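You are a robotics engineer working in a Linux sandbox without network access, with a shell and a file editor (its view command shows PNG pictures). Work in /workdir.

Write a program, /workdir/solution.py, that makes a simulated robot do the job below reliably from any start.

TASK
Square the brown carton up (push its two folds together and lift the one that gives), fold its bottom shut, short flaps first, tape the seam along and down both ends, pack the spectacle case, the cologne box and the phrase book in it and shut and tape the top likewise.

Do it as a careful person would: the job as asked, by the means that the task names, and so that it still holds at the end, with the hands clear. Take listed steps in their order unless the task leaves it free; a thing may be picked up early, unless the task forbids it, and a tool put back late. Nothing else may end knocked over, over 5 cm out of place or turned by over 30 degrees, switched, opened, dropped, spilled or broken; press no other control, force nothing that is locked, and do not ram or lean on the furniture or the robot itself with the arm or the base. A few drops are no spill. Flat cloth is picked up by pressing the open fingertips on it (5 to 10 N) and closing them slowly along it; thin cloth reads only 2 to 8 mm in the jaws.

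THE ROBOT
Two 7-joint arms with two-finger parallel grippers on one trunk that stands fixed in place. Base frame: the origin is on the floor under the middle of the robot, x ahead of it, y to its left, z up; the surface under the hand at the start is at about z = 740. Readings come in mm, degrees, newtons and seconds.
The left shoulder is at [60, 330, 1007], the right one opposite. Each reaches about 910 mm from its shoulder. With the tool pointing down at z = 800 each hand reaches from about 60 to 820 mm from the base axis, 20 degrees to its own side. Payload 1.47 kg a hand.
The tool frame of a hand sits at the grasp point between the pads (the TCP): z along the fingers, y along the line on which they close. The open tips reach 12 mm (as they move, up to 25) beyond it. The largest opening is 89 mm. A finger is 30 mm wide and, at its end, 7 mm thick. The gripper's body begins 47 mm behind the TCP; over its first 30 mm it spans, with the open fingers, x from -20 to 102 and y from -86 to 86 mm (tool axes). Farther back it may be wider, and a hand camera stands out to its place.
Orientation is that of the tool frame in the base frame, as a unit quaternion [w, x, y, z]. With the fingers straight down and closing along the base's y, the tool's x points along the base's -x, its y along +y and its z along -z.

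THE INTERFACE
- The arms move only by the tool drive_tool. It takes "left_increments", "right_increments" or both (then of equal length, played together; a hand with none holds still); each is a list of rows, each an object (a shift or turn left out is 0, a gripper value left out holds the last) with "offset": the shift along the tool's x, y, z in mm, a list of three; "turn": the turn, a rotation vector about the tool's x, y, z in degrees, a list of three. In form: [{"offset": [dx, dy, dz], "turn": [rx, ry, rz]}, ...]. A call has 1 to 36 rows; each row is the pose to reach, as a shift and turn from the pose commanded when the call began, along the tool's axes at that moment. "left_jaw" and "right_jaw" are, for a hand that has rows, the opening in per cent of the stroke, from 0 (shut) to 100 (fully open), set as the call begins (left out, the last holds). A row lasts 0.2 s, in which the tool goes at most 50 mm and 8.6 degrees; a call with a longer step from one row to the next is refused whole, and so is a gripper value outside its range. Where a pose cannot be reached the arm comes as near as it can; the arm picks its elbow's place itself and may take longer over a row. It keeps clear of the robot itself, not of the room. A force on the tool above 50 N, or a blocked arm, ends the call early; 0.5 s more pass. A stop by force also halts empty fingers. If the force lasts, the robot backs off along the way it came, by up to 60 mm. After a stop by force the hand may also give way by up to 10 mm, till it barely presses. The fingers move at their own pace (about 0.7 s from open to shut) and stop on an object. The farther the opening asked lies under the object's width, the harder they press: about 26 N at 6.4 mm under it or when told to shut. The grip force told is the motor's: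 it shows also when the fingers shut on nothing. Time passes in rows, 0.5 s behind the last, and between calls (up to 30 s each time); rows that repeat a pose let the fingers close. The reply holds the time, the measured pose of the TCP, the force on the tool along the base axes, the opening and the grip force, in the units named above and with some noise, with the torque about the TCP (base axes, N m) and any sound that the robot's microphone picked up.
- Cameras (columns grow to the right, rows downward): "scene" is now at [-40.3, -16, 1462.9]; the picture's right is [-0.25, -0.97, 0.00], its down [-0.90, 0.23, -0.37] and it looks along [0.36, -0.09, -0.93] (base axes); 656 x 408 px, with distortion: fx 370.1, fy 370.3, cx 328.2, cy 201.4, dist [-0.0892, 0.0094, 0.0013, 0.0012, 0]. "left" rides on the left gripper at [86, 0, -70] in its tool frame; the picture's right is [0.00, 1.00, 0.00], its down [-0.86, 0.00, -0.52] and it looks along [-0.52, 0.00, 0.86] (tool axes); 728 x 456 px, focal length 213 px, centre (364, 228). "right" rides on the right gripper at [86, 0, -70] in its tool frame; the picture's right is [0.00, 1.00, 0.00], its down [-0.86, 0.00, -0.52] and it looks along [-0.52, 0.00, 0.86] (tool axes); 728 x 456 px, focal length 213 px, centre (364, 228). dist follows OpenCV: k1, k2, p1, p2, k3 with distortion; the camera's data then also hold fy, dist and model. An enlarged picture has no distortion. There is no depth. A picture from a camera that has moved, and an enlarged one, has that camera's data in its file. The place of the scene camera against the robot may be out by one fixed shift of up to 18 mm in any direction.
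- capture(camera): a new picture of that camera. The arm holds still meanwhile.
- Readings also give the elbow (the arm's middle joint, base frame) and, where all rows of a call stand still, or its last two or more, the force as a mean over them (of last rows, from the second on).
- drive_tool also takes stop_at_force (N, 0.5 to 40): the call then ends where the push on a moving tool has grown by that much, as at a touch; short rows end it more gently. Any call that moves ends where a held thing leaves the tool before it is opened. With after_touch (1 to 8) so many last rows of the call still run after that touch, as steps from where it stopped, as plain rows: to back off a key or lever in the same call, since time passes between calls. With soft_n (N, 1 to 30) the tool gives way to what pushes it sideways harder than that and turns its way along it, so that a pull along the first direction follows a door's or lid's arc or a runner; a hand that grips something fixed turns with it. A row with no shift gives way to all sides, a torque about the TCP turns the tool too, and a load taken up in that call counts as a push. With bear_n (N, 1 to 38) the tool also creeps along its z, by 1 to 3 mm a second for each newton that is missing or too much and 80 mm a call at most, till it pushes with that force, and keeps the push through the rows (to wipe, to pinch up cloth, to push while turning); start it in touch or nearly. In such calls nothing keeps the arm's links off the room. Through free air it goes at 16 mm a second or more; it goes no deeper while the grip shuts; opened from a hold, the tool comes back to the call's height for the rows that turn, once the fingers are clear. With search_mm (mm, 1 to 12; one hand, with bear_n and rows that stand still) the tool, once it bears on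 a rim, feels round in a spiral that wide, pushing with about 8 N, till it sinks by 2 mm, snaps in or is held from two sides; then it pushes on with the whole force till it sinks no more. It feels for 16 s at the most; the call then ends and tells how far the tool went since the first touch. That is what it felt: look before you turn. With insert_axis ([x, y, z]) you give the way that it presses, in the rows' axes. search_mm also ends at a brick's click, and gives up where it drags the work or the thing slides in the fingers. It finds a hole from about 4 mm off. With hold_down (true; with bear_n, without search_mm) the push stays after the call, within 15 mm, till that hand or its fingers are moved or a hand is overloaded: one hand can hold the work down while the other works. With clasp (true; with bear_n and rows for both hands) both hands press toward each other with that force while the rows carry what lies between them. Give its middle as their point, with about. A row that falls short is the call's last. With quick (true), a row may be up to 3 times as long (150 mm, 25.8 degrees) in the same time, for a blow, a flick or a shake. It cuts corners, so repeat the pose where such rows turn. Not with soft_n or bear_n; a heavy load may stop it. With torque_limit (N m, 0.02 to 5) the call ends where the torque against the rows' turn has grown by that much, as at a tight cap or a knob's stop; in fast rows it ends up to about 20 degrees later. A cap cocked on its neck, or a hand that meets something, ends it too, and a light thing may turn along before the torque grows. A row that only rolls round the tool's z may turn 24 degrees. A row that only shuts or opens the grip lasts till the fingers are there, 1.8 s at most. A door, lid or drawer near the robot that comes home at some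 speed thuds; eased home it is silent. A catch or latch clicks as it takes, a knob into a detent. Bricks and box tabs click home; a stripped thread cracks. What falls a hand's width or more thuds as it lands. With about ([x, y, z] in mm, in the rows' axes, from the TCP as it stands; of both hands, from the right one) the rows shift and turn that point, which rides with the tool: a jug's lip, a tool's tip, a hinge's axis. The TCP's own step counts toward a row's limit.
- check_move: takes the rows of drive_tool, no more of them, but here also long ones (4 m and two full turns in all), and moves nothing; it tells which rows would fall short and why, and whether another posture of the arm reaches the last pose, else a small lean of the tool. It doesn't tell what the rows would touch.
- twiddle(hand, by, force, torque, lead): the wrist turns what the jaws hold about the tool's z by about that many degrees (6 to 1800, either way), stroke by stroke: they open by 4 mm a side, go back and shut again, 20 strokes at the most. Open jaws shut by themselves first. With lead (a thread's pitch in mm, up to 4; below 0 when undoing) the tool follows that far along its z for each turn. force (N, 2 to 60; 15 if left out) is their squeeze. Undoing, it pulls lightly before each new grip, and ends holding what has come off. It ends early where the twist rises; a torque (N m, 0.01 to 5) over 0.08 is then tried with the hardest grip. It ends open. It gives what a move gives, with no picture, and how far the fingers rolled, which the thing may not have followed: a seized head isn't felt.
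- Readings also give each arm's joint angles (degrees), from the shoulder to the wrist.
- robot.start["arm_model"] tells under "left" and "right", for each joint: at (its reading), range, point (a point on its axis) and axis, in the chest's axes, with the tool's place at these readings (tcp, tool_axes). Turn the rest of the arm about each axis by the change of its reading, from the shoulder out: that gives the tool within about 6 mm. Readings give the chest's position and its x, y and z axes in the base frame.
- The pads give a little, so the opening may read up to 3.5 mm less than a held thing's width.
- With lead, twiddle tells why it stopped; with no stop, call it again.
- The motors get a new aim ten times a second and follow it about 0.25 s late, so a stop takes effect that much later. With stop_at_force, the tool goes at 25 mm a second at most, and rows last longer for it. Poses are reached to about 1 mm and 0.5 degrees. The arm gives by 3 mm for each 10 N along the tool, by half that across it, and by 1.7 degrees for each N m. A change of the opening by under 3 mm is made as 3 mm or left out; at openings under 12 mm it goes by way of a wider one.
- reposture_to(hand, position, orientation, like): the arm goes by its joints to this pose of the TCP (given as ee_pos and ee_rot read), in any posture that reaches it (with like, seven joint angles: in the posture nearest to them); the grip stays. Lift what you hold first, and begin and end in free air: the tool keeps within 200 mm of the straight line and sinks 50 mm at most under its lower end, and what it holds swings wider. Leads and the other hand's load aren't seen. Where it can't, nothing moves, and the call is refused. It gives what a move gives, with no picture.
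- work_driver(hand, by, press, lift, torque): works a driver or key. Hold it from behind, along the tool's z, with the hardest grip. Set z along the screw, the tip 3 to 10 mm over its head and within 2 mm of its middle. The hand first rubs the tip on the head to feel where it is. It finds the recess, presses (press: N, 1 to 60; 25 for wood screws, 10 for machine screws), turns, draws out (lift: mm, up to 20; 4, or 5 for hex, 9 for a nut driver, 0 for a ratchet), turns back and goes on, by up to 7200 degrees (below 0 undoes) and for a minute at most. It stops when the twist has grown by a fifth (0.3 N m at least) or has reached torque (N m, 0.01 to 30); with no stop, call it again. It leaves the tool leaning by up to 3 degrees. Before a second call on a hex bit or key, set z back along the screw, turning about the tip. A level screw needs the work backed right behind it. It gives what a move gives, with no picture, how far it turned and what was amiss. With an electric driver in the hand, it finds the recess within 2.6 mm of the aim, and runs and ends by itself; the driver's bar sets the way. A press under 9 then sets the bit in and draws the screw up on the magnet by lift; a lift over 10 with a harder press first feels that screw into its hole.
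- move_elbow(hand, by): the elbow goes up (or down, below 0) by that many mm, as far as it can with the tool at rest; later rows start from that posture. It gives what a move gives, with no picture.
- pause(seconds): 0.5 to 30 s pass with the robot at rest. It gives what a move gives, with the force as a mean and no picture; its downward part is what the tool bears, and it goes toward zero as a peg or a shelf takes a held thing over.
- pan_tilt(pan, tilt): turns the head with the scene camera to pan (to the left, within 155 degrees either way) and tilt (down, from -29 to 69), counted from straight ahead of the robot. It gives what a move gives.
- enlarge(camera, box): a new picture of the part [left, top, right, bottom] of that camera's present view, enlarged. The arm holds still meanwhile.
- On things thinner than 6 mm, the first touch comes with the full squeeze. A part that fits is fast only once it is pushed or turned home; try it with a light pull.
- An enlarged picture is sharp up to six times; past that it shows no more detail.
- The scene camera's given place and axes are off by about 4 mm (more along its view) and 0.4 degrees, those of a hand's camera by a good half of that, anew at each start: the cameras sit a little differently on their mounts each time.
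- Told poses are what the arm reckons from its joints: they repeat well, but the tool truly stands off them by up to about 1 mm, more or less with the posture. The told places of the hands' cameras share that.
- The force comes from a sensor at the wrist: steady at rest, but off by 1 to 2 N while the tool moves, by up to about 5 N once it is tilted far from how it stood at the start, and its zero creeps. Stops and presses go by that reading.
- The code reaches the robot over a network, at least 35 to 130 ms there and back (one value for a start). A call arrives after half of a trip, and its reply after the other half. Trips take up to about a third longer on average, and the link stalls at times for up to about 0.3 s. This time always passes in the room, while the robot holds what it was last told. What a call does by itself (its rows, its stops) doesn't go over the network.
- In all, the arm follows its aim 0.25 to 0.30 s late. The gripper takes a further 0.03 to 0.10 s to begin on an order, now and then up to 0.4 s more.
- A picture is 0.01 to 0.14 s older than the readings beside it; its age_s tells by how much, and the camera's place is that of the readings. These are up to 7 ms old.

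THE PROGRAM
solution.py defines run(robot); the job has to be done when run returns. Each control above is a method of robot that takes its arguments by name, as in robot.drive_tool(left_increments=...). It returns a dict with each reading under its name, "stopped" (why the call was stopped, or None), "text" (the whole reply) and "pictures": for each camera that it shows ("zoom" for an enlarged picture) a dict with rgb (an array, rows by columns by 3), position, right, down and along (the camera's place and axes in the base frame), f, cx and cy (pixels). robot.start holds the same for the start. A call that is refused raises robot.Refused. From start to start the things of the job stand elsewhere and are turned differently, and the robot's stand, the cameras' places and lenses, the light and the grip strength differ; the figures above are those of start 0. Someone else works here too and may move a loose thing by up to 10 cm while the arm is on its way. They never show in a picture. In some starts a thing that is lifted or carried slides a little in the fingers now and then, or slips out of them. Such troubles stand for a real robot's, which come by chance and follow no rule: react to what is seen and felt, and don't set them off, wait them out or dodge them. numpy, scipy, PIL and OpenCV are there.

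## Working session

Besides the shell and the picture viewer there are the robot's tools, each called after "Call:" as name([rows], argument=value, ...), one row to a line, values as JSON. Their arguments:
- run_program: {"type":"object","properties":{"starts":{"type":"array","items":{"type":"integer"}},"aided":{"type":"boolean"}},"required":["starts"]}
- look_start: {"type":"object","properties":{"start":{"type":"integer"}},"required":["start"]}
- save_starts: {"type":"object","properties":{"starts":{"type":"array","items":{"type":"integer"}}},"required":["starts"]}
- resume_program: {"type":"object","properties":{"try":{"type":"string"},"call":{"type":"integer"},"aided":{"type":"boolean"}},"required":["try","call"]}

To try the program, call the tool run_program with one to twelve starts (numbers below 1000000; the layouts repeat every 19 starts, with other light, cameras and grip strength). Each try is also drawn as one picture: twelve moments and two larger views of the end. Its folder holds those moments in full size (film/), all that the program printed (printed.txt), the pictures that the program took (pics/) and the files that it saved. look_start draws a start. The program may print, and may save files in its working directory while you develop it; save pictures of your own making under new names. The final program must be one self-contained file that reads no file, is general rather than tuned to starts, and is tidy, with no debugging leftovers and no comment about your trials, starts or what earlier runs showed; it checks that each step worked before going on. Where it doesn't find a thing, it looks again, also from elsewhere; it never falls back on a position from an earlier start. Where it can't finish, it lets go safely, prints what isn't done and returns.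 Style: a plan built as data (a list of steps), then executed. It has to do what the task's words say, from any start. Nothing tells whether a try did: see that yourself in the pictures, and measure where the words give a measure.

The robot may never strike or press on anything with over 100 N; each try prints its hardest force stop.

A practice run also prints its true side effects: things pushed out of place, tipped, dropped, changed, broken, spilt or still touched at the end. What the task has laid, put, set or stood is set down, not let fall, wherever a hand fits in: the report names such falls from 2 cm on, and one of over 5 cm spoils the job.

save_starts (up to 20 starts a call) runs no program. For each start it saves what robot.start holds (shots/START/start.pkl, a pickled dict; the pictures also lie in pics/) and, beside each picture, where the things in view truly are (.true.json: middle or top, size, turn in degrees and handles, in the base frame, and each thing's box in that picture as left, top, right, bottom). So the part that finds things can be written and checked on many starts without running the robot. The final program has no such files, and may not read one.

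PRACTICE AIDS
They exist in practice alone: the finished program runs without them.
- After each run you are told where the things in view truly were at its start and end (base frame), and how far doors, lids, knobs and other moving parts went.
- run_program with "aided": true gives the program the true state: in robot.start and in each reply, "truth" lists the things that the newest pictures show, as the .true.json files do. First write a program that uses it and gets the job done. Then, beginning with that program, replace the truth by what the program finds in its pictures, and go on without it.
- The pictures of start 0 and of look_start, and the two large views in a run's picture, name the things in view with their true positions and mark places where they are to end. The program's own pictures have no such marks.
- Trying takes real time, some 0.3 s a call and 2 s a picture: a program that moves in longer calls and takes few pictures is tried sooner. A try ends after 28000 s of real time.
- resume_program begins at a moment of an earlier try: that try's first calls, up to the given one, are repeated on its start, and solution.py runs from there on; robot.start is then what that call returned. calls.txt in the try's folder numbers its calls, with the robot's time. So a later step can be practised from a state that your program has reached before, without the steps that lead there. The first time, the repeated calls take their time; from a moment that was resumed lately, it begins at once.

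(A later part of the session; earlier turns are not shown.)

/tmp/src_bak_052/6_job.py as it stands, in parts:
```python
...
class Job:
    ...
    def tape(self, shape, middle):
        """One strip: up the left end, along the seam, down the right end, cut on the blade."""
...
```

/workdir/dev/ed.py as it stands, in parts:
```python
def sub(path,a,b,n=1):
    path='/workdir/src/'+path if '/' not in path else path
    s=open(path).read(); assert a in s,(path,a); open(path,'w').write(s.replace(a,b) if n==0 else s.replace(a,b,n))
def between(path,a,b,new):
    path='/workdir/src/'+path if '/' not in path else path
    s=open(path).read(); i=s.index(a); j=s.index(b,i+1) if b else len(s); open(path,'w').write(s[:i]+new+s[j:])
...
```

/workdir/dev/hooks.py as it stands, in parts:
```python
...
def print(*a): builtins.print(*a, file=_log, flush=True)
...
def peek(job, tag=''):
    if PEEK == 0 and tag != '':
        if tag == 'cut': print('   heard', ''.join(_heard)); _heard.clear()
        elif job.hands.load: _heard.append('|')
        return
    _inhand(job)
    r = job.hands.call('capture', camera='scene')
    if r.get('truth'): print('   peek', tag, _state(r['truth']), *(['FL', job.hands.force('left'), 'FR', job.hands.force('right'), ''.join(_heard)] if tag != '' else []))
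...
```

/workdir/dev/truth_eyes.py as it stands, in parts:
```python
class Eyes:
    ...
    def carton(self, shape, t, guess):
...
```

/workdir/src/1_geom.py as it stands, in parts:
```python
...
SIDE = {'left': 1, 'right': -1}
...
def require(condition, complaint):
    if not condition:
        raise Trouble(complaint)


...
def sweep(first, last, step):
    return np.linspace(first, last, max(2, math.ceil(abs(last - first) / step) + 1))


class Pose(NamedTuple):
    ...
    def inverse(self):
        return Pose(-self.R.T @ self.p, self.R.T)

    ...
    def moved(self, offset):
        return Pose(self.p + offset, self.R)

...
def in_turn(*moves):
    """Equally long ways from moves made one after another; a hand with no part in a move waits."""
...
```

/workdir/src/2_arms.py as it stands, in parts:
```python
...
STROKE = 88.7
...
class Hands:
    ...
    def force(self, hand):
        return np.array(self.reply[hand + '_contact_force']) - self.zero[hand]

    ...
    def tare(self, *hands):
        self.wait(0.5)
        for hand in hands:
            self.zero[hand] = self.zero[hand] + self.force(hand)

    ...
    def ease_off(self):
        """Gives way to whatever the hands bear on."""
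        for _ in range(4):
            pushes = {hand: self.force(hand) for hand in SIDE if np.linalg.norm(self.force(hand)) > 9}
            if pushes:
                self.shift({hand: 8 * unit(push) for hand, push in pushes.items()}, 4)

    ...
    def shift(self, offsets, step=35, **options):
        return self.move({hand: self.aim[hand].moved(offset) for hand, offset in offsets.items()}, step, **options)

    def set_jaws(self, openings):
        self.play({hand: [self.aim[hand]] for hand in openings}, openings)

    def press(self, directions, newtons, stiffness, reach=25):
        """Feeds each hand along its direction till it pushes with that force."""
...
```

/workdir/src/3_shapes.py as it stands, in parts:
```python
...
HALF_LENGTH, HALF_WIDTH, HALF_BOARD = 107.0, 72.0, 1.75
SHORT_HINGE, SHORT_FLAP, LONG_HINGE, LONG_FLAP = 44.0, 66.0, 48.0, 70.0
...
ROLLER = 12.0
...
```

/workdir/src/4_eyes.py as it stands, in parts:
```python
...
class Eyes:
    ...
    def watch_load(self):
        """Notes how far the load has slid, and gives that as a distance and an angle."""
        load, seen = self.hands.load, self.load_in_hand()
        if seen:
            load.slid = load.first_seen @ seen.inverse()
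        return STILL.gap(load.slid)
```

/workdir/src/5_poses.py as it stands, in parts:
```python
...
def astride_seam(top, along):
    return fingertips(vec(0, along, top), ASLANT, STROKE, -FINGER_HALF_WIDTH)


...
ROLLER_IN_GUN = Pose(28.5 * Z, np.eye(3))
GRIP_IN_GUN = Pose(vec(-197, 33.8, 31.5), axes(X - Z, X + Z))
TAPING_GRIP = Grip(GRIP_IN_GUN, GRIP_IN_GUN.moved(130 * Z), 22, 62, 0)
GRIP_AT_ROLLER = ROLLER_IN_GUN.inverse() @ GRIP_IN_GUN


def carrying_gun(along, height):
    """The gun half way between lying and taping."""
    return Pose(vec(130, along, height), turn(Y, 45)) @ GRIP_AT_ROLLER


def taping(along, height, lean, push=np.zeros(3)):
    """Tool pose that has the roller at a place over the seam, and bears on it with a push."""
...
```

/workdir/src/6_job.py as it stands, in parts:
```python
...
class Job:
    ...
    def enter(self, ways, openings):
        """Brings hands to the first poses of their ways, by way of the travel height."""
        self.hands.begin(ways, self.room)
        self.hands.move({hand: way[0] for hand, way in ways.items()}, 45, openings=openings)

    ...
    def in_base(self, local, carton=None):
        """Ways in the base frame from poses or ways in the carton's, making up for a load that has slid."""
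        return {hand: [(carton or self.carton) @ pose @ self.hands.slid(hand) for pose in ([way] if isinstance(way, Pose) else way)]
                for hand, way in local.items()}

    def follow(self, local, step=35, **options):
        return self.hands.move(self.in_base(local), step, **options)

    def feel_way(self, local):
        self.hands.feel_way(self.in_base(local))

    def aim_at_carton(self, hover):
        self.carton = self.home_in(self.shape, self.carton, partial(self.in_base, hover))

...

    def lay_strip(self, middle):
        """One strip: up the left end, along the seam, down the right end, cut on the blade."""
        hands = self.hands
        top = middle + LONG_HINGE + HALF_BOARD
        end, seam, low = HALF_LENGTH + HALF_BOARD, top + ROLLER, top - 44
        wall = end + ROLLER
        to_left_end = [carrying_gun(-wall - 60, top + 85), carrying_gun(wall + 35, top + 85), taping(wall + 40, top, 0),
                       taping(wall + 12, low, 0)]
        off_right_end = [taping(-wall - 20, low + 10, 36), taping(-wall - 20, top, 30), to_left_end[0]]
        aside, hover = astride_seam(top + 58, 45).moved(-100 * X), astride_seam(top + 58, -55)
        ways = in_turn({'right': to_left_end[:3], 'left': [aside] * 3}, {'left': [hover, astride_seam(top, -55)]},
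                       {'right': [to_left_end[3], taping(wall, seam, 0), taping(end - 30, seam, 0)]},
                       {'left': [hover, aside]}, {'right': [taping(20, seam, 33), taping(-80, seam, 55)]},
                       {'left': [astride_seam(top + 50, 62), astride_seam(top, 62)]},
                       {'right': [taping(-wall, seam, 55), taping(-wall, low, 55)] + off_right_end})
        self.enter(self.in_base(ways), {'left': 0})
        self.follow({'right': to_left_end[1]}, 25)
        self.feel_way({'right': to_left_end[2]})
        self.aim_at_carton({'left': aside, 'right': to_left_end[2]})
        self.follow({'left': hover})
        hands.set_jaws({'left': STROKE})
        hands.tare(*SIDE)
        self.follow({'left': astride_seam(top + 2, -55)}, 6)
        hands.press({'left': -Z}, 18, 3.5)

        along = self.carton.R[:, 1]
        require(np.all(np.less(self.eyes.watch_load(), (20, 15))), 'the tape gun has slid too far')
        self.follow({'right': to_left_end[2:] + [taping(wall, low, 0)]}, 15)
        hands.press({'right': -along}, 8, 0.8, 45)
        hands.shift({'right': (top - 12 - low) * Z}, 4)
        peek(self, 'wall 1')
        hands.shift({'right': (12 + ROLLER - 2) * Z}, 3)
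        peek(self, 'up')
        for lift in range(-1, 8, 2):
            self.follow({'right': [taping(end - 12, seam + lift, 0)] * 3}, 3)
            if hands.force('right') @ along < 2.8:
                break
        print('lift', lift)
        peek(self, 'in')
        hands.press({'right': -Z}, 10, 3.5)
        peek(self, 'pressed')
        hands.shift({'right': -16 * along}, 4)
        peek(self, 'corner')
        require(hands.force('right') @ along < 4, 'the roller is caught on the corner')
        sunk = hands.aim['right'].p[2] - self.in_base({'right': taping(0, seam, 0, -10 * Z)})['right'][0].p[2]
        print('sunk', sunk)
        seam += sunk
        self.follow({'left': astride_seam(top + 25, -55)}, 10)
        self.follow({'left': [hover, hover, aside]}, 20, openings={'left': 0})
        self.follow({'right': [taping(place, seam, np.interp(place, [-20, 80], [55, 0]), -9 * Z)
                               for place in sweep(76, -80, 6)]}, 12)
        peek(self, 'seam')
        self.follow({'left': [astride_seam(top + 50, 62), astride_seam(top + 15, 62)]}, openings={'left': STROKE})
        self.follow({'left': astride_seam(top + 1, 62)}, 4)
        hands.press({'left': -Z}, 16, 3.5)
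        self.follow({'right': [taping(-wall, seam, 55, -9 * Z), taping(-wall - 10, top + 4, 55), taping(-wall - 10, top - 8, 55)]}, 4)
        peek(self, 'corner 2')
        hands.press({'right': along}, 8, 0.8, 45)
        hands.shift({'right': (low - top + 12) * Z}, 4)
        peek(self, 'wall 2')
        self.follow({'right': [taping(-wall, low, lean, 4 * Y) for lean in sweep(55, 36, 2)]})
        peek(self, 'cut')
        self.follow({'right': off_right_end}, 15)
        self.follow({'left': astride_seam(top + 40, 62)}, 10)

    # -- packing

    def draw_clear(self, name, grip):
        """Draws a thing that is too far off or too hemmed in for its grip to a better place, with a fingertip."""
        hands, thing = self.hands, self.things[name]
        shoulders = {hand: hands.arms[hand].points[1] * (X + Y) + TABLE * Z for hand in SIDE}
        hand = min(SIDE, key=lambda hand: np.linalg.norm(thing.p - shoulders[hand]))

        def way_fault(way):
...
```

```bash
cd /workdir; cat dev/ed.py; dev/do <<'E'
between(J, "    def lay_strip(self, middle):", "    # -- packing", '''    def lay_strip(self, middle):
        """One strip: up the left end, along the seam, down the right end, cut on the blade."""
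        top = middle + LONG_HINGE + HALF_BOARD
        seam, low = top + ROLLER, top - TAIL
        way_in = [carrying_gun(-AT_WALL - 60, top + 85), carrying_gun(AT_WALL + 35, top + 85), taping(AT_WALL + 40, top, 0)]
        way_out = [taping(-AT_WALL - 20, low + 10, 36), taping(-AT_WALL - 20, top, 30), way_in[0]]
        aside, hover = astride_seam(top + 58, 45).moved(-100 * X), astride_seam(top + 58, -55)
        ways = in_turn({'right': way_in, 'left': [aside] * 3}, {'left': [hover, astride_seam(top, -55)]},
                       {'right': [taping(AT_WALL + 12, low, 0), taping(AT_WALL, seam, 0), taping(80, seam, 0)]},
                       {'left': [hover, aside]}, {'right': [taping(20, seam, 33), taping(-80, seam, 55)]},
                       {'left': [astride_seam(top + 50, 62), astride_seam(top, 62)]},
                       {'right': [taping(-AT_WALL, seam, 55), taping(-AT_WALL, low, 55)] + way_out})
        self.enter(self.in_base(ways), {'left': 0})
        self.follow({'right': way_in[1]}, 25)
        try:
            self.feel_way({'right': way_in[2]})
            self.aim_at_carton({'left': aside, 'right': way_in[2]})
            self.follow({'left': hover})
            self.hands.set_jaws({'left': STROKE})
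            self.hands.tare(*SIDE)
            self.pin_flaps(top, -55)
            require(np.all(np.less(self.eyes.watch_load(), (20, 15))), 'the tape gun has slid too far')
            self.follow({'right': way_in[2]}, 15)
            seam += self.tape_left_end(top)
            self.follow({'left': astride_seam(top + 25, -55)}, 10)
            self.follow({'left': [hover, hover, aside]}, 20, openings={'left': 0})
        except Trouble:
            # The arms are crossed here, and part only the way they came.
            self.hands.ease_off()
            self.hands.shift({'left': 45 * Z}, 15)
            self.follow({'left': aside}, 20, openings={'left': 0})
            self.follow({'right': way_in[::-1]}, 20)
            raise
        self.follow({'right': [taping(place, seam, np.interp(place, [-20, 80], [55, 0]), -9 * Z)
                               for place in sweep(76, -80, 6)]}, 12)
        peek(self, 'seam')
        self.follow({'left': astride_seam(top + 50, 62)}, openings={'left': STROKE})
        self.pin_flaps(top, 62)
        self.tape_right_end(top, seam)
        self.follow({'right': way_out}, 15)
        self.follow({'left': astride_seam(top + 40, 62)}, 10)

    def pin_flaps(self, top, along):
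        """The left hand holds both long flaps down, and the carton in its place."""
        self.follow({'left': astride_seam(top + 2, along)}, 6)
        self.hands.press({'left': -Z}, 17, 3.5)

    def tape_left_end(self, top):
        """Rolls up the wall and onto the top; gives how much higher than reckoned the roller bears there."""
        hands, along, seam = self.hands, self.carton.R[:, 1], top + ROLLER
        self.follow({'right': [taping(AT_WALL + gap, top - TAIL, 0) for gap in (12, 0)]}, 15)
        hands.press({'right': -along}, 8, 0.8, 45)
        hands.shift({'right': (TAIL - 12) * Z}, 4)
        peek(self, 'wall 1')
        hands.shift({'right': (10 + ROLLER) * Z}, 3)
        peek(self, 'up')
        for lift in range(-1, 8, 2):
            self.follow({'right': [taping(AT_WALL - 24, seam + lift, 0)] * 3}, 3)
            if hands.force('right') @ along < 2.8:
                break
        print('lift', lift)
        peek(self, 'in')
        hands.press({'right': -Z}, 10, 3.5)
        peek(self, 'pressed')
        hands.shift({'right': -16 * along}, 4)
        peek(self, 'corner')
        require(hands.force('right') @ along < 4, 'the roller is caught on the corner')
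        return hands.aim['right'].p[2] - self.in_base({'right': taping(0, seam, 0, -10 * Z)})['right'][0].p[2]

    def tape_right_end(self, top, seam):
        """Rolls over the edge and down the wall, and tilts the blade into the tape."""
        self.follow({'right': [taping(-AT_WALL, seam, 55, -9 * Z), *[taping(-AT_WALL - 10, top + up, 55) for up in (4, -8)]]}, 4)
        peek(self, 'corner 2')
        self.hands.press({'right': self.carton.R[:, 1]}, 8, 0.8, 45)
        self.hands.shift({'right': (12 - TAIL) * Z}, 4)
        peek(self, 'wall 2')
        self.follow({'right': [taping(-AT_WALL, top - TAIL, lean, 4 * Y) for lean in sweep(55, 36, 2)]})
        peek(self, 'cut')

''')
sub(P, "GRIP_AT_ROLLER = ROLLER_IN_GUN.inverse() @ GRIP_IN_GUN\n", "GRIP_AT_ROLLER = ROLLER_IN_GUN.inverse() @ GRIP_IN_GUN\n# The roller's place along the carton when it touches an end wall, and how far down that wall it goes.\nAT_WALL, TAIL = HALF_LENGTH + HALF_BOARD + ROLLER, 44.0\n")
E
grep -n "def lay_strip" -B3 -A3 src/6_job.py; grep -n "packing" src/6_job.py; dev/build quiet && echo built
```

```text
def sub(path,a,b,n=1):
    path='/workdir/src/'+path if '/' not in path else path
    s=open(path).read(); assert a in s,(path,a); open(path,'w').write(s.replace(a,b) if n==0 else s.replace(a,b,n))
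def between(path,a,b,new):
    path='/workdir/src/'+path if '/' not in path else path
    s=open(path).read(); i=s.index(a); j=s.index(b,i+1) if b else len(s); open(path,'w').write(s[:i]+new+s[j:])
G,A,S,E,P,J='1_geom.py','2_arms.py','3_shapes.py','4_eyes.py','5_poses.py','6_job.py'
373-
374-    # -- the tape
375-
376:    def lay_strip(self, middle):
377-        """One strip: up the left end, along the seam, down the right end, cut on the blade."""
378-        top = middle + LONG_HINGE + HALF_BOARD
379-        seam, low = top + ROLLER, top - TAIL
455:    # -- packing
built
```

```bash
cd /workdir; dev/do <<'E'
sub(J, "self.hands.shift({'left': 45 * Z}, 15)\n            self.follow({'left': aside}", "self.hands.shift({'left': 45 * Z, 'right': 20 * Z}, 15)\n            self.follow({'left': aside}")
E
dev/build quiet
```

```text
(no output)
```

Call:
run_program(starts=[69,70,71,72,73,74], aided=true)

```text
start 69: the program ran to its end; ended at 1034 s after 532 calls; force stops 0; side effects: none; picture: runs/054_start69/film.png
truly, at the start (base frame, mm): brown carton middle [496.0, -109.0, 742.0], turned -110.0 degrees; spectacle case middle [352.0, 152.0, 757.0], turned 177.0 degrees; brown carton inside top [456.0, -95.0, 813.0], turned -110.0 degrees; cologne box middle [543.0, 79.0, 758.0], turned -119.0 degrees; phrase book middle [685.0, 155.0, 753.0], turned 83.0 degrees; brown carton back wall middle [447.0, -241.0, 751.0], turned to 178.0 degrees (shut 90.0, open 0.0); brown carton back bottom flap middle [369.0, -212.0, 751.0], turned to 0.0 degrees (shut 90.0, open 0.0); brown carton front bottom flap middle [417.0, -80.0, 742.0], turned to 0.0 degrees (shut 90.0, open 0.0); brown carton left bottom flap middle [433.0, -49.0, 748.0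], turned to 0.0 degrees (shut 90.0, open 0.0); brown carton left wall middle [508.0, -76.0, 748.0], turned to 2.0 degrees (shut 90.0, open 0.0); brown carton back top flap middle [526.0, -270.0, 751.0], turned to 0.0 degrees (shut 90.0, open 0.0); brown carton front top flap middle [574.0, -138.0, 742.0], turned to 0.0 degrees (shut 90.0, open 0.0); brown carton left top flap middle [583.0, -104.0, 748.0], turned to 0.0 degrees (shut 90.0, open 0.0); red tape gun middle [534.0, -479.0, 769.0], turned 34.0 degrees; carton leaflet middle [826.0, -128.0, 873.0], turned -89.0 degrees
truly, at the end (base frame, mm): brown carton middle [468.0, -210.0, 790.0], turned -87.0 degrees; brown carton right top flap middle [399.0, -288.0, 834.0], turned to 90.0 degrees (shut 90.0, open 0.0); brown carton right wall middle [402.0, -323.0, 790.0], turned to 87.3 degrees (shut 90.0, open 0.0)
truly, parts that move: brown carton back wall turns from 90 (shut) to 0 (open) degrees: 178 at the start, 53.5 to 178 on the way, 92.7 at the end; brown carton back bottom flap turns from 90 (shut) to 0 (open) degrees: 0 at the start, 0 to 90.5 on the way, 90.1 at the end; brown carton front bottom flap turns from 90 (shut) to 0 (open) degrees: 0 at the start, 0 to 90.4 on the way, 90.1 at the end; brown carton left bottom flap turns from 90 (shut) to 0 (open) degrees: 0 at the start, 0 to 161.7 on the way, 89.8 at the end; brown carton left wall turns from 90 (shut) to 0 (open) degrees: 2 at the start, 2 to 126.5 on the way, 87.3 at the end; brown carton back top flap turns from 90 (shut) to 0 (open) degrees: 0 at the start, -85.7 to 90.3 on the way, 90.3 at the end; brown carton front top flap turns from 90 (shut) to 0 (open) degrees: 0 at the start, -86.2 to 90.3 on the way, 90.3 at the end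; brown carton left top flap turns from 90 (shut) to 0 (open) degrees: 0 at the start, 0 to 102.7 on the way, 90 at the end

start 70: the program ran to its end; ended at 1031 s after 556 calls; force stops 0; side effects: none; picture: runs/054_start70/film.png
truly, at the start (base frame, mm): brown carton middle [514.0, -129.0, 742.0], turned -87.0 degrees; spectacle case middle [381.0, 82.0, 757.0], turned -142.0 degrees; brown carton inside top [472.0, -132.0, 813.0], turned -87.0 degrees; cologne box middle [624.0, 48.0, 758.0], turned 109.0 degrees; phrase book middle [637.0, 174.0, 753.0], turned -96.0 degrees; brown carton back bottom flap middle [439.0, -274.0, 751.0], turned to 0.0 degrees (shut 90.0, open 0.0); brown carton back wall middle [522.0, -269.0, 751.0], turned to 178.0 degrees (shut 90.0, open 0.0); brown carton front bottom flap middle [430.0, -134.0, 742.0], turned to 0.0 degrees (shut 90.0, open 0.0); brown carton left bottom flap middle [432.0, -99.0, 748.0], turned to 0.0 degrees (shut 90.0, open 0.0); brown carton left wall middle [512.0, -94.0, 748.0], turned to 2.0 degrees (shut 90.0, open 0.0); brown carton back top flap middle [606.0, -264.0, 751.0], turned to 0.0 degrees (shut 90.0, open 0.0); red tape gun middle [488.0, -467.0, 769.0], turned -6.0 degrees; brown carton front top flap middle [598.0, -124.0, 742.0], turned to 0.0 degrees (shut 90.0, open 0.0); brown carton left top flap middle [592.0, -89.0, 748.0], turned to 0.0 degrees (shut 90.0, open 0.0); grey paperback book middle [780.0, 420.0, 1055.0], turned -84.0 degrees; front half of the grey paperback book middle [780.0, 420.0, 1064.0], turned to -0.0 degrees (shut 0.0, open 180.0)
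truly, at the end (base frame, mm): brown carton middle [456.0, -205.0, 790.0], turned -88.0 degrees; brown carton right top flap middle [386.0, -282.0, 834.0], turned to 90.0 degrees (shut 90.0, open 0.0); brown carton right wall middle [389.0, -318.0, 790.0], turned to 87.3 degrees (shut 90.0, open 0.0)
truly, parts that move: brown carton back bottom flap turns from 90 (shut) to 0 (open) degrees: 0 at the start, 0 to 90.5 on the way, 90.1 at the end; brown carton back wall turns from 90 (shut) to 0 (open) degrees: 178 at the start, 53 to 178 on the way, 92.7 at the end; brown carton front bottom flap turns from 90 (shut) to 0 (open) degrees: 0 at the start, 0 to 90.4 on the way, 90.1 at the end; brown carton left bottom flap turns from 90 (shut) to 0 (open) degrees: 0 at the start, 0 to 162.6 on the way, 89.8 at the end; brown carton left wall turns from 90 (shut) to 0 (open) degrees: 2 at the start, 2 to 127 on the way, 87.3 at the end; brown carton back top flap turns from 90 (shut) to 0 (open) degrees: 0 at the start, -86.3 to 90.3 on the way, 90.3 at the end; brown carton front top flap turns from 90 (shut) to 0 (open) degrees: 0 at the start, -86.8 to 90.3 on the way, 90.3 at the end; brown carton left top flap turns from 90 (shut) to 0 (open) degrees: 0 at the start, 0 to 102.7 on the way, 90 at the end

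start 71: the program ran to its end; ended at 1114 s after 587 calls; force stops 0; side effects: none; picture: runs/054_start71/film.png
truly, at the start (base frame, mm): spectacle case middle [321.0, 55.0, 757.0], turned 101.0 degrees; brown carton inside top [466.0, -217.0, 813.0], turned -99.0 degrees; cologne box middle [466.0, 5.0, 758.0], turned -130.0 degrees; phrase book middle [619.0, 68.0, 753.0], turned 26.0 degrees; brown carton front bottom flap middle [425.0, -210.0, 742.0], turned to 0.0 degrees (shut 90.0, open 0.0); brown carton left bottom flap middle [434.0, -176.0, 748.0], turned to 0.0 degrees (shut 90.0, open 0.0); brown carton back bottom flap middle [403.0, -348.0, 751.0], turned to 0.0 degrees (shut 90.0, open 0.0); brown carton left wall middle [513.0, -189.0, 748.0], turned to 2.0 degrees (shut 90.0, open 0.0); brown carton back wall middle [485.0, -362.0, 751.0], turned to 178.0 degrees (shut 90.0, open 0.0); brown carton left top flap middle [592.0, -201.0, 748.0], turned to 0.0 degrees (shut 90.0, open 0.0); brown carton front top flap middle [590.0, -237.0, 742.0], turned to 0.0 degrees (shut 90.0, open 0.0); brown carton back top flap middle [568.0, -375.0, 751.0], turned to 0.0 degrees (shut 90.0, open 0.0); red tape gun middle [473.0, -552.0, 769.0], turned 2.0 degrees
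truly, at the end (base frame, mm): brown carton middle [472.0, -231.0, 790.0], turned -88.0 degrees; brown carton right top flap middle [402.0, -308.0, 834.0], turned to 90.0 degrees (shut 90.0, open 0.0); brown carton right wall middle [405.0, -344.0, 790.0], turned to 87.3 degrees (shut 90.0, open 0.0); brown carton back top flap middle [365.0, -242.0, 838.0], turned to 90.3 degrees (shut 90.0, open 0.0)
truly, parts that move: brown carton front bottom flap turns from 90 (shut) to 0 (open) degrees: 0 at the start, 0 to 90.5 on the way, 90.1 at the end; brown carton left bottom flap turns from 90 (shut) to 0 (open) degrees: 0 at the start, 0 to 162.3 on the way, 89.8 at the end; brown carton back bottom flap turns from 90 (shut) to 0 (open) degrees: 0 at the start, 0 to 90.5 on the way, 90.1 at the end; brown carton left wall turns from 90 (shut) to 0 (open) degrees: 2 at the start, 2 to 126.7 on the way, 87.3 at the end; brown carton back wall turns from 90 (shut) to 0 (open) degrees: 178 at the start, 53.3 to 178 on the way, 92.7 at the end; brown carton left top flap turns from 90 (shut) to 0 (open) degrees: 0 at the start, 0 to 102.7 on the way, 90 at the end; brown carton front top flap turns from 90 (shut) to 0 (open) degrees: 0 at the start, -86.2 to 90.3 on the way, 90.3 at the end; brown carton back top flap turns from 90 (shut) to 0 (open) degrees: 0 at the start, -86.6 to 90.3 on the way, 90.3 at the end

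start 72: the program ran to its end; ended at 1049 s after 539 calls; force stops 0; side effects: none; picture: runs/054_start72/film.png
truly, at the start (base frame, mm): brown carton middle [554.0, -229.0, 742.0], turned -79.0 degrees; spectacle case middle [402.0, 137.0, 757.0], turned -162.0 degrees; brown carton inside top [513.0, -237.0, 813.0], turned -79.0 degrees; cologne box middle [417.0, -11.0, 758.0], turned -36.0 degrees; phrase book middle [560.0, 0.0, 753.0], turned -30.0 degrees; brown carton back bottom flap middle [499.0, -383.0, 751.0], turned to 0.0 degrees (shut 90.0, open 0.0); brown carton back wall middle [581.0, -366.0, 751.0], turned to 178.0 degrees (shut 90.0, open 0.0); brown carton front bottom flap middle [472.0, -245.0, 742.0], turned to 0.0 degrees (shut 90.0, open 0.0); brown carton left bottom flap middle [469.0, -210.0, 748.0], turned to 0.0 degrees (shut 90.0, open 0.0); brown carton back top flap middle [663.0, -350.0, 751.0], turned to 0.0 degrees (shut 90.0, open 0.0); brown carton left wall middle [548.0, -195.0, 748.0], turned to 2.0 degrees (shut 90.0, open 0.0); brown carton front top flap middle [637.0, -213.0, 742.0], turned to 0.0 degrees (shut 90.0, open 0.0); brown carton left top flap middle [626.0, -179.0, 748.0], turned to 0.0 degrees (shut 90.0, open 0.0); red tape gun middle [652.0, -541.0, 769.0], turned -7.0 degrees; carton leaflet middle [826.0, -192.0, 873.0], turned -92.0 degrees
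truly, at the end (base frame, mm): brown carton middle [470.0, -237.0, 790.0], turned -87.0 degrees; brown carton right top flap middle [400.0, -315.0, 834.0], turned to 90.0 degrees (shut 90.0, open 0.0); brown carton right wall middle [403.0, -350.0, 790.0], turned to 87.3 degrees (shut 90.0, open 0.0); brown carton back top flap middle [363.0, -248.0, 838.0], turned to 90.3 degrees (shut 90.0, open 0.0)
truly, parts that move: brown carton back bottom flap turns from 90 (shut) to 0 (open) degrees: 0 at the start, 0 to 90.6 on the way, 90.1 at the end; brown carton back wall turns from 90 (shut) to 0 (open) degrees: 178 at the start, 52.8 to 178 on the way, 92.7 at the end; brown carton front bottom flap turns from 90 (shut) to 0 (open) degrees: 0 at the start, 0 to 90.5 on the way, 90.1 at the end; brown carton left bottom flap turns from 90 (shut) to 0 (open) degrees: 0 at the start, 0 to 162.6 on the way, 89.8 at the end; brown carton back top flap turns from 90 (shut) to 0 (open) degrees: 0 at the start, -86.3 to 90.3 on the way, 90.3 at the end; brown carton left wall turns from 90 (shut) to 0 (open) degrees: 2 at the start, 2 to 127.2 on the way, 87.3 at the end; brown carton front top flap turns from 90 (shut) to 0 (open) degrees: 0 at the start, -86.5 to 90.3 on the way, 90.3 at the end; brown carton left top flap turns from 90 (shut) to 0 (open) degrees: 0 at the start, 0 to 102.7 on the way, 90 at the end

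start 73: the program ran to its end; ended at 196 s after 163 calls; force stops 0; side effects: none; picture: runs/054_start73/film.png
truly, at the start (base frame, mm): brown carton middle [481.0, -174.0, 742.0], turned -102.0 degrees; spectacle case middle [335.0, 131.0, 757.0], turned 141.0 degrees; brown carton inside top [440.0, -165.0, 813.0], turned -102.0 degrees; cologne box middle [535.0, 173.0, 758.0], turned 83.0 degrees; phrase book middle [505.0, 34.0, 753.0], turned 139.0 degrees; brown carton left bottom flap middle [410.0, -123.0, 748.0], turned to 0.0 degrees (shut 90.0, open 0.0); brown carton front bottom flap middle [399.0, -157.0, 742.0], turned to 0.0 degrees (shut 90.0, open 0.0); brown carton left wall middle [488.0, -140.0, 748.0], turned to 2.0 degrees (shut 90.0, open 0.0); brown carton back bottom flap middle [369.0, -293.0, 751.0], turned to 0.0 degrees (shut 90.0, open 0.0); brown carton back wall middle [451.0, -311.0, 751.0], turned to 178.0 degrees (shut 90.0, open 0.0); brown carton left top flap middle [567.0, -157.0, 748.0], turned to 0.0 degrees (shut 90.0, open 0.0); brown carton front top flap middle [563.0, -192.0, 742.0], turned to 0.0 degrees (shut 90.0, open 0.0); brown carton back top flap middle [533.0, -329.0, 751.0], turned to 0.0 degrees (shut 90.0, open 0.0); grey paperback book middle [730.0, 370.0, 1055.0], turned -84.0 degrees; front half of the grey paperback book middle [730.0, 370.0, 1064.0], turned to -0.0 degrees (shut 0.0, open 180.0); cover of the grey paperback book middle [730.0, 370.0, 1069.0], turned to -0.0 degrees (shut 0.0, open 180.0)
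truly, at the end (base frame, mm): brown carton middle [481.0, -174.0, 742.0], turned -102.0 degrees; spectacle case middle [335.0, 131.0, 757.0], turned 141.0 degrees; brown carton inside top [440.0, -165.0, 813.0], turned -102.0 degrees; cologne box middle [535.0, 173.0, 758.0], turned 83.0 degrees; phrase book middle [505.0, 34.0, 753.0], turned 139.0 degrees
truly, parts that move: brown carton left bottom flap turns from 90 (shut) to 0 (open) degrees: 0 at the start, 0 to 0 on the way, 0 at the end; brown carton front bottom flap turns from 90 (shut) to 0 (open) degrees: 0 at the start, 0 to 0 on the way, 0 at the end; brown carton left wall turns from 90 (shut) to 0 (open) degrees: 2 at the start, 2 to 2 on the way, 2 at the end; brown carton back bottom flap turns from 90 (shut) to 0 (open) degrees: 0 at the start, 0 to 0 on the way, 0 at the end; brown carton back wall turns from 90 (shut) to 0 (open) degrees: 178 at the start, 178 to 178 on the way, 178 at the end; brown carton left top flap turns from 90 (shut) to 0 (open) degrees: 0 at the start, 0 to 0 on the way, 0 at the end; brown carton front top flap turns from 90 (shut) to 0 (open) degrees: 0 at the start, 0 to 0 on the way, 0 at the end; brown carton back top flap turns from 90 (shut) to 0 (open) degrees: 0 at the start, 0 to 0 on the way, 0 at the end

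start 74: the program ran to its end; ended at 809 s after 511 calls; force stops 0; side effects: none; picture: runs/054_start74/film.png
truly, at the start (base frame, mm): brown carton middle [526.0, -129.0, 742.0], turned -109.0 degrees; spectacle case middle [420.0, 186.0, 757.0], turned -179.0 degrees; brown carton inside top [486.0, -115.0, 813.0], turned -109.0 degrees; cologne box middle [443.0, 87.0, 758.0], turned -58.0 degrees; phrase book middle [656.0, 189.0, 753.0], turned 139.0 degrees; brown carton back bottom flap middle [402.0, -234.0, 751.0], turned to 0.0 degrees (shut 90.0, open 0.0); brown carton back wall middle [481.0, -261.0, 751.0], turned to 178.0 degrees (shut 90.0, open 0.0); brown carton left bottom flap middle [462.0, -70.0, 748.0], turned to 0.0 degrees (shut 90.0, open 0.0); brown carton front bottom flap middle [447.0, -102.0, 742.0], turned to 0.0 degrees (shut 90.0, open 0.0); brown carton back top flap middle [561.0, -288.0, 751.0], turned to 0.0 degrees (shut 90.0, open 0.0); brown carton left wall middle [538.0, -95.0, 748.0], turned to 2.0 degrees (shut 90.0, open 0.0); brown carton front top flap middle [606.0, -156.0, 742.0], turned to 0.0 degrees (shut 90.0, open 0.0); brown carton left top flap middle [613.0, -121.0, 748.0], turned to 0.0 degrees (shut 90.0, open 0.0)
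truly, at the end (base frame, mm): brown carton middle [482.0, -207.0, 790.0], turned -88.0 degrees; spectacle case middle [408.0, -206.0, 764.0], turned 92.0 degrees; cologne box middle [406.0, -164.0, 799.0], turned -178.0 degrees; phrase book middle [656.0, 189.0, 753.0], turned 139.0 degrees; brown carton right top flap middle [414.0, -320.0, 870.0], turned to -0.0 degrees (shut 90.0, open 0.0); brown carton back top flap middle [314.0, -220.0, 864.0], turned to -42.6 degrees (shut 90.0, open 0.0); brown carton right wall middle [414.0, -320.0, 790.0], turned to 87.3 degrees (shut 90.0, open 0.0)
truly, parts that move: brown carton back bottom flap turns from 90 (shut) to 0 (open) degrees: 0 at the start, 0 to 90.6 on the way, 90.4 at the end; brown carton back wall turns from 90 (shut) to 0 (open) degrees: 178 at the start, 52.9 to 178 on the way, 92.7 at the end; brown carton left bottom flap turns from 90 (shut) to 0 (open) degrees: 0 at the start, 0 to 160.2 on the way, 90 at the end; brown carton front bottom flap turns from 90 (shut) to 0 (open) degrees: 0 at the start, -0.2 to 90.4 on the way, 90.3 at the end; brown carton back top flap turns from 90 (shut) to 0 (open) degrees: 0 at the start, -85.8 to 0.5 on the way, -42.6 at the end; brown carton left wall turns from 90 (shut) to 0 (open) degrees: 2 at the start, 2 to 127.1 on the way, 87.3 at the end; brown carton front top flap turns from 90 (shut) to 0 (open) degrees: 0 at the start, -86.3 to 1.3 on the way, -42.8 at the end; brown carton left top flap turns from 90 (shut) to 0 (open) degrees: 0 at the start, 0 to 0 on the way, 0 at the end
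```

```bash
cd /workdir; dev/m 54 n=22
```

```text
##### 054_start69 step 14 rr|r|||r|rrrrrrr|r|rr|s rr|r|||r|rrrrrrr|r|rrr|s

##### 054_start70 step 14 rrr|r|||r|rrrrrrr|r|rrr|s rr|r|||r|rrrrrr|r|rrr|s
 [11] at pack:1454 take:1290 feel_way:393 require:35 call 374
 [11] Could not pack the phrase book: something is in the way.
 [11] see phrase book [s] at [695.3 123. ] -4.9 bend 1 misfit 0.02 moved 77 err [11.3 -7. ] 1.1
##### 054_start71 step 14 rrr|r|||r|rrrrrrr|r|rrr|s rr|r|||r|rrrrrrr|r|rr|s
 [10] at pack:1454 take:1297 move:389 play:346 check_load:376 call 355
 [10] Could not pack the cologne box: the cologne box slipped out of the fingers.
 [11] inhand phrase book [-3.9 0.7 -0.4] -1.0 misfit 1.00 true centre [-17.4 -0.3 15.4]
 [11] at pack:1454 take:1295 call 407
 [11] Could not pack the phrase book: the phrase book is not well in the fingers.
##### 054_start72 step 14 rr|r|||r|rrrrrrr|r|rr|s rrr|r|||r|rrrrrrr|r|rrr|s

##### 054_start73 step 1
 [0] see flat [s] at [ 476.5 -257. ] 168.4 bend 0 misfit 0.02 moved 38 err [ -18.6 -151.6] 180.4
 [1] 15 l q [ 98 40 -82 67 15 108 100] like [ 64 86 -167 60 97 153 69] fault 224.23
 [1] 16 r q [ 76 39 -107 96 13 87 69] like [ 23 97 -160 88 80 139 28] fault 66.81
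 [1] 17 >> left hand would fall short: row 9, 10, 11, 12, 13, 14, 15, 16, 17, 18, 19, 20, 21 (row 9: the arm is stretched; short by 17.
 [1] 17 >> right hand would fall short: row 6, 20, 21, 22, 23, 24, 25, 26, 27, 28, 29 (row 6: the arm would meet the other arm; short b
 [1] 18 l q [ 98 39 -82 67 15 108 100] like [ 64 86 -167 60 97 153 69] fault 223.88
 [1] 19 r q [ 76 39 -107 96 13 87 69] like [ 23 97 -160 88 80 139 28] fault 66.72
 [1] 20 >> left hand would fall short: row 9, 10, 11, 12, 13, 14, 15, 16, 17, 18, 19, 20, 21 (row 9: the arm is stretched; short by 17.
 [1] 20 >> right hand would fall short: row 6, 20, 21, 22, 23, 24, 25, 26, 27, 28, 29 (row 6: the arm would meet the other arm; short b
 [1] 21 l q [ 98 39 -82 67 15 108 100] like [ 64 86 -167 60 97 153 69] fault 223.88
 [1] 22 r q [ 76 39 -107 96 13 87 69] like [ 23 97 -160 88 80 139 28] fault 66.72
 [1] 23 >> left hand would fall short: row 9, 10, 11, 12, 13, 14, 15, 16, 17, 18, 19, 20, 21 (row 9: the arm is stretched; short by 17.
 [1] 23 >> right hand would fall short: row 6, 20, 21, 22, 23, 24, 25, 26, 27, 28, 29 (row 6: the arm would meet the other arm; short b
 [1] 24 l q [ 98 39 -82 67 15 108 100] like [ 64 86 -167 60 97 153 69] fault 223.88
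 [1] 25 r q [ 60 66 -121 93 41 100 48] fault 66.72
 [1] 26 >> left hand would fall short: row 8, 9, 10, 11, 12, 13, 14, 15, 16, 17, 18, 19, 20, 21 (row 8: the arm would meet the other ar
 [1] 26 >> right hand would fall short: row 8, 20, 21, 22, 23, 24, 25, 26, 27, 28, 29 (row 8: the arm would meet the other arm; short b
 [1] 27 l q [ 98 39 -82 67 15 108 100] like [ 64 86 -167 60 97 153 69] fault 223.82
 [1] 28 r q [ 61 65 -120 93 40 100 49] like [ 23 97 -160 88 80 139 28] fault 66.66
 [1] 29 >> left hand would fall short: row 7, 8, 9, 10, 11, 12, 13, 14, 15, 16, 17, 18, 19, 20, 21 (row 7: the arm would meet the other
 [1] 29 >> right hand would fall short: row 7, 20, 21, 22, 23, 24, 25, 26, 27, 28, 29 (row 7: the arm would meet the other arm; short b
 [1] at slide_flat:1114 approach_carton:1053 enter:981 begin:495 call 29
 ... 117 more
##### 054_start74 step 11 rrr|r|||r|rrrrrrr|r|rr|s
 [5] inhand tape gun [3.1 0.2 3.8] -5.5 misfit 0.03 true centre [ 36.9 -16.6 48.2]
 [9] at pack:1454 take:1290 feel_way:393 require:35 call 325
 [9] Could not pack the spectacle case: something is in the way.
 [9] see spectacle case [s] at [389.4 256.6] 2.7 bend -0 misfit 0.04 moved 79 err [13.4 21.6] 2.7
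 [11] 397 >> left hand would fall short: row 27, 28, 29, 30, 31, 32, 33 (row 27: joint 7 at its end (1 is at the shoulder); short by 6.0
 [11] 399 >> left hand would fall short: row 27, 28, 29, 30, 31, 32, 33 (row 27: joint 7 at its end (1 is at the shoulder); short by 6.0
 [11] 401 >> left hand would fall short: row 27, 28, 29, 30, 31, 32, 33 (row 27: joint 7 at its end (1 is at the shoulder); short by 6.0
 [11] 403 >> left hand would fall short: row 27, 28, 29, 30, 31, 32, 33 (row 27: joint 7 at its end (1 is at the shoulder); short by 6.0
 [11] 405 >> left hand would fall short: row 27, 28, 29, 30, 31, 32, 33 (row 27: joint 7 at its end (1 is at the shoulder); short by 6.0
 [11] at pack:1454 take:1286 enter:981 begin:495 call 405
 [11] Could not pack the phrase book: the left arm has no posture for it.
 [11] 417 >> left hand would fall short: row 27, 28, 29, 30, 31, 32, 33 (row 27: joint 7 at its end (1 is at the shoulder); short by 5.0
 [11] 419 >> left hand would fall short: row 27, 28, 29, 30, 31, 32, 33 (row 27: joint 7 at its end (1 is at the shoulder); short by 5.0
 [11] 421 >> left hand would fall short: row 27, 28, 29, 30, 31, 32, 33 (row 27: joint 7 at its end (1 is at the shoulder); short by 5.0
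 [11] 423 >> left hand would fall short: row 27, 28, 29, 30, 31, 32, 33 (row 27: joint 7 at its end (1 is at the shoulder); short by 5.0
 [11] 425 >> left hand would fall short: row 27, 28, 29, 30, 31, 32, 33 (row 27: joint 7 at its end (1 is at the shoulder); short by 5.0
 [11] at pack:1454 take:1286 enter:981 begin:495 call 425
 [11] Could not pack the phrase book: the left arm has no posture for it.
 [11] 437 >> left hand would fall short: row 27, 28, 29, 30, 31, 32, 33 (row 27: joint 7 at its end (1 is at the shoulder); short by 5.0
 [11] 439 >> left hand would fall short: row 27, 28, 29, 30, 31, 32, 33 (row 27: joint 7 at its end (1 is at the shoulder); short by 5.0
 [11] 441 >> left hand would fall short: row 27, 28, 29, 30, 31, 32, 33 (row 27: joint 7 at its end (1 is at the shoulder); short by 5.0
 [11] 443 >> left hand would fall short: row 27, 28, 29, 30, 31, 32, 33 (row 27: joint 7 at its end (1 is at the shoulder); short by 5.0
 ... 25 more
```

```bash
cd /workdir; grep -n "== 11" -A22 runs/054_start74/log.txt | cut -c1-220; grep -n "== 11" -A16 runs/054_start71/log.txt | cut -c1-200; cat dev/t_pack.py; cat dev/dry.py | head -60
```

```text
134:== 11 pack the phrase book call 390 t 701
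135-pack fault 0.14266718117121602
136-   392 r q [-66 -39   9 123   6  95 -58] fault 0.09
137-   396 l q [   7   18    2   67    0   95 -123] fault 0.14
138-   397 >> left hand would fall short: row 27, 28, 29, 30, 31, 32, 33 (row 27: joint 7 at its end (1 is at the shoulder); short by 6.0 mm and 53.0 degrees; another posture of the ar
139-   398 l q [  25   19  -22   66    7   95 -127] fault 0.01
140-   399 >> left hand would fall short: row 27, 28, 29, 30, 31, 32, 33 (row 27: joint 7 at its end (1 is at the shoulder); short by 6.0 mm and 53.0 degrees; another posture of the ar
141-   400 l q [  41   23  -46   66   16   96 -133] fault 0.03
142-   401 >> left hand would fall short: row 27, 28, 29, 30, 31, 32, 33 (row 27: joint 7 at its end (1 is at the shoulder); short by 6.0 mm and 53.0 degrees; another posture of the ar
143-   402 l q [  26   18  -22   67    7   95 -127] fault 0.06
144-   403 >> left hand would fall short: row 27, 28, 29, 30, 31, 32, 33 (row 27: joint 7 at its end (1 is at the shoulder); short by 6.0 mm and 53.0 degrees; another posture of the ar
145-   404 l q [   7   18    2   67    0   95 -123] fault 0.03
146-   405 >> left hand would fall short: row 27, 28, 29, 30, 31, 32, 33 (row 27: joint 7 at its end (1 is at the shoulder); short by 6.0 mm and 53.0 degrees; another posture of the ar
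147-   at ['pack:1454', 'take:1286', 'enter:981', 'begin:495'] call 405
148-Could not pack the phrase book: the left arm has no posture for it.
149-   407 l q [-47 -38  -1 123  -1  95 -49] fault 0.12
150-   see flared [s] at [ 424.4 -198.8] 1.3 bend 1 misfit 0.05 moved 22
151-   see tape gun [s] at [ 686.6 -602.1] -14.1 bend 0 misfit 0.02 moved 4
152-   see phrase book [s] at [671.9 209.3] -132.7 bend 0 misfit 0.02 moved 0 err [15.9 20.3] -1.7
153-area 0.0
154-pack fault 0.1345050185965672
155-   416 l q [   7   18    3   67   -1   95 -122] fault 0.13
156-   417 >> left hand would fall short: row 27, 28, 29, 30, 31, 32, 33 (row 27: joint 7 at its end (1 is at the shoulder); short by 5.0 mm and 56.0 degrees; another posture of the ar
135:== 11 pack the phrase book call 393 t 725
136-pack fault 0.07240750172037676
137-   395 r q [-11  16  -2  69   0  94  52] fault 0.07
138-   see phrase book [r] at [618.   68.7] -63.7 bend 0 misfit 0.03 moved 16 err [-1.   0.7] 0.3
139-   see phrase book [r] at [618.5  68.2] -63.6 bend -0 misfit 0.03 moved 1 err [-0.5  0.2] 0.4
140-   inhand phrase book [-3.9  0.7 -0.4] -1.0 misfit 1.00 true centre [-17.4  -0.3  15.4]
141-   at ['pack:1454', 'take:1295'] call 407
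142-Could not pack the phrase book: the phrase book is not well in the fingers.
143-   410 r q [-32 -39 -11 123  -7  95 -41] fault 0.12
144-   see flared [s] at [ 397.6 -247.6] 1.9 bend 2 misfit 0.05 moved 18
145-   see tape gun [s] at [ 623.8 -611.5] 2.3 bend 0 misfit 0.02 moved 0
146-   see phrase book [s] at [617.7  52.4] -61.5 bend 0 misfit 0.02 moved 16 err [ -1.3 -14.6] 2.5
147-area 0.0
148-pack fault 0.13221801173226932
149-   419 r q [ -16   17    5   68   -1   94 -129] fault 0.13
150-   see phrase book [r] at [621.9  69.6] 116.4 bend 0 misfit 0.03 moved 18 err [2.9 2.6] 0.4
151-   see phrase book [r] at [621.5  70. ] 115.9 bend 0 misfit 0.03 moved 1 err [2.5 3. ] -0.1
exec(open('/workdir/dev/dry.py').read())
import builtins
for k in map(int,sys.argv[1:]):
    f,t,r=saved(k)
    job=Job(FakeRobot); job.hands=DryHands(); job.eyes=DryEyes(job.hands); job.things,job.room=dict(t),r; job.shape='flared'
    job.carton=choose_site(t,r,lambda site:[(site,(118,135))],PACKING_PLACE,(40,65))
    require=lambda *a:None; find=lambda n,v,g,r:Sighting(g,0,0)
    for n in ITEMS:
        L=[]; print=lambda *a:L.append(a)
        before=job.things[n].p; job.pack(n); after=job.things.pop(n).p
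        if len([a for a in L if a[0]=='pack fault'])>1 or [a for a in L if a[0]=='pack fault'][0][1]>.5:
            builtins.print(k,n,before[:2],after[:2],'carton',job.carton.p[:2])
            builtins.print('    ',*[f'{a[1][0]}{a[2]:.0f}:{a[3]:.2g}+{a[4]:.2g}' if 'choice' in a[0] else '\n    ' for a in L if a[0] in('   choice','pack fault')],flush=True)
"""kinematic dry run of the whole job: dry(flat, things, room, site) -> faults per step"""
exec(open('/workdir/dev/offline.py').read())
def peek(*a): pass
class DryHands(Hands):
    def __init__(s):
        super().__init__(FakeRobot); s.reply=dict(START); s.log=[]
        for h in SIDE: set_joints(s,h,HOME[h])
    def rank_postures(s,*a):
        r=super().rank_postures(*a); s.last=r[1].min(); return r
    def falling_short(s,rows):
        for h,r in rows.items():
            g=np.array([a.gap(b) for a,b in zip(r,r[1:])]).sum(0); s.longest=np.maximum(getattr(s,'longest',0),g)
        return []
    def call(s,name,**k):
        if name=='reposture_to': set_joints(s,k['hand'],k['like']); s.log.append(s.last)
        return {'stopped':None}
    def play(s,rows,openings=None,**o):
        for h,ps in rows.items():
            q=s.joints(h)[None]
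            for p in ps[2::3]+ps[-1:]: q,m=s.arms[h].solve(q,p,3)
            set_joints(s,h,q[0]); s.aim[h]=ps[-1]
    def check_load(s): pass
    def press(s,*a,**k): pass
    def pose(s,h): return s.aim[h] if hasattr(s,'aim') and not getattr(s,'raw',0) else Hands.pose(s,h)
    def opening(s,h): return s.load.grip.width if s.load else 50
_sj=set_joints
def set_joints(h,hand,q): h.raw=1; _sj(h,hand,q); h.raw=0
class DryEyes:
    def __init__(s,h): s.hands=h
    def look(s,c): return []
    def load_in_hand(s): return s.hands.load.grip.tool.inverse()
    def watch_load(s): return 0,0
def dry(flat,things,room,steps=range(1,15),show=('pack fault',)):
    global require,print,find,shows_tape,area_inside
    job=Job(FakeRobot); job.hands=DryHands(); job.eyes=DryEyes(job.hands); job.carton,job.things,job.room=flat,dict(things),room
    out=[]; notes=[]
    import builtins; require=lambda *a:None; print=lambda *a:notes.append(round(float(a[1]),2)) if a[0] in show else None; find=lambda n,v,g,r:Sighting(g,0,0)
    job.is_packed=lambda n:job.things.pop(n)
    plan=make_plan(job)
    for i in steps:
        job.hands.log=[]
        for a in plan[i].actions: a()
        if plan[i].check: plan[i].check()
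        out.append(round(float(max(job.hands.log or [0])),2))
    print=builtins.print
    return job.carton.p[:2],job.hands.longest,out,notes
def layout(k):
    T={t['name']:t for c in('scene','left','right') for t in json.load(open(f'/workdir/shots/{k}/pics/000_{c}.true.json'))['things']}
    st=pickle.load(open(f'/workdir/shots/{k}/start.pkl','rb')); h=fake_hands(st); V=[View(st['pictures'][c],h.outlines()) for c in('scene','left','right')]
    def thing(n):
        t=T.get({'flat':'brown carton','tape gun':'red tape gun'}.get(n,n))
        if t is None: return min((find(n,[v],on_table(450,-200),900) for v in V),key=lambda s:s.misfit).pose
        if n=='flat': return on_table(*t['centre'][:2],t['yaw']+90)@Pose(-70*Y,np.eye(3))
        if n=='tape gun': return on_table(*t['centre'][:2],t['yaw'])@Pose(vec(141.5,-50.2,0),np.eye(3))
        return on_table(*t['centre'][:2],t['yaw']+(90 if t['size'][0]<t['size'][1] else 0))
    flat=thing('flat'); things={n:thing(n) for n in['tape gun',*ITEMS]}
    return flat,things,find_room(V[0],flat,things)
def saved(k):
    f,t,r=pickle.load(open('/workdir/dev/layouts.pkl','rb'))[k]; return on_table(*f),{n:on_table(*p) for n,p in t.items()},Room(*r)
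```

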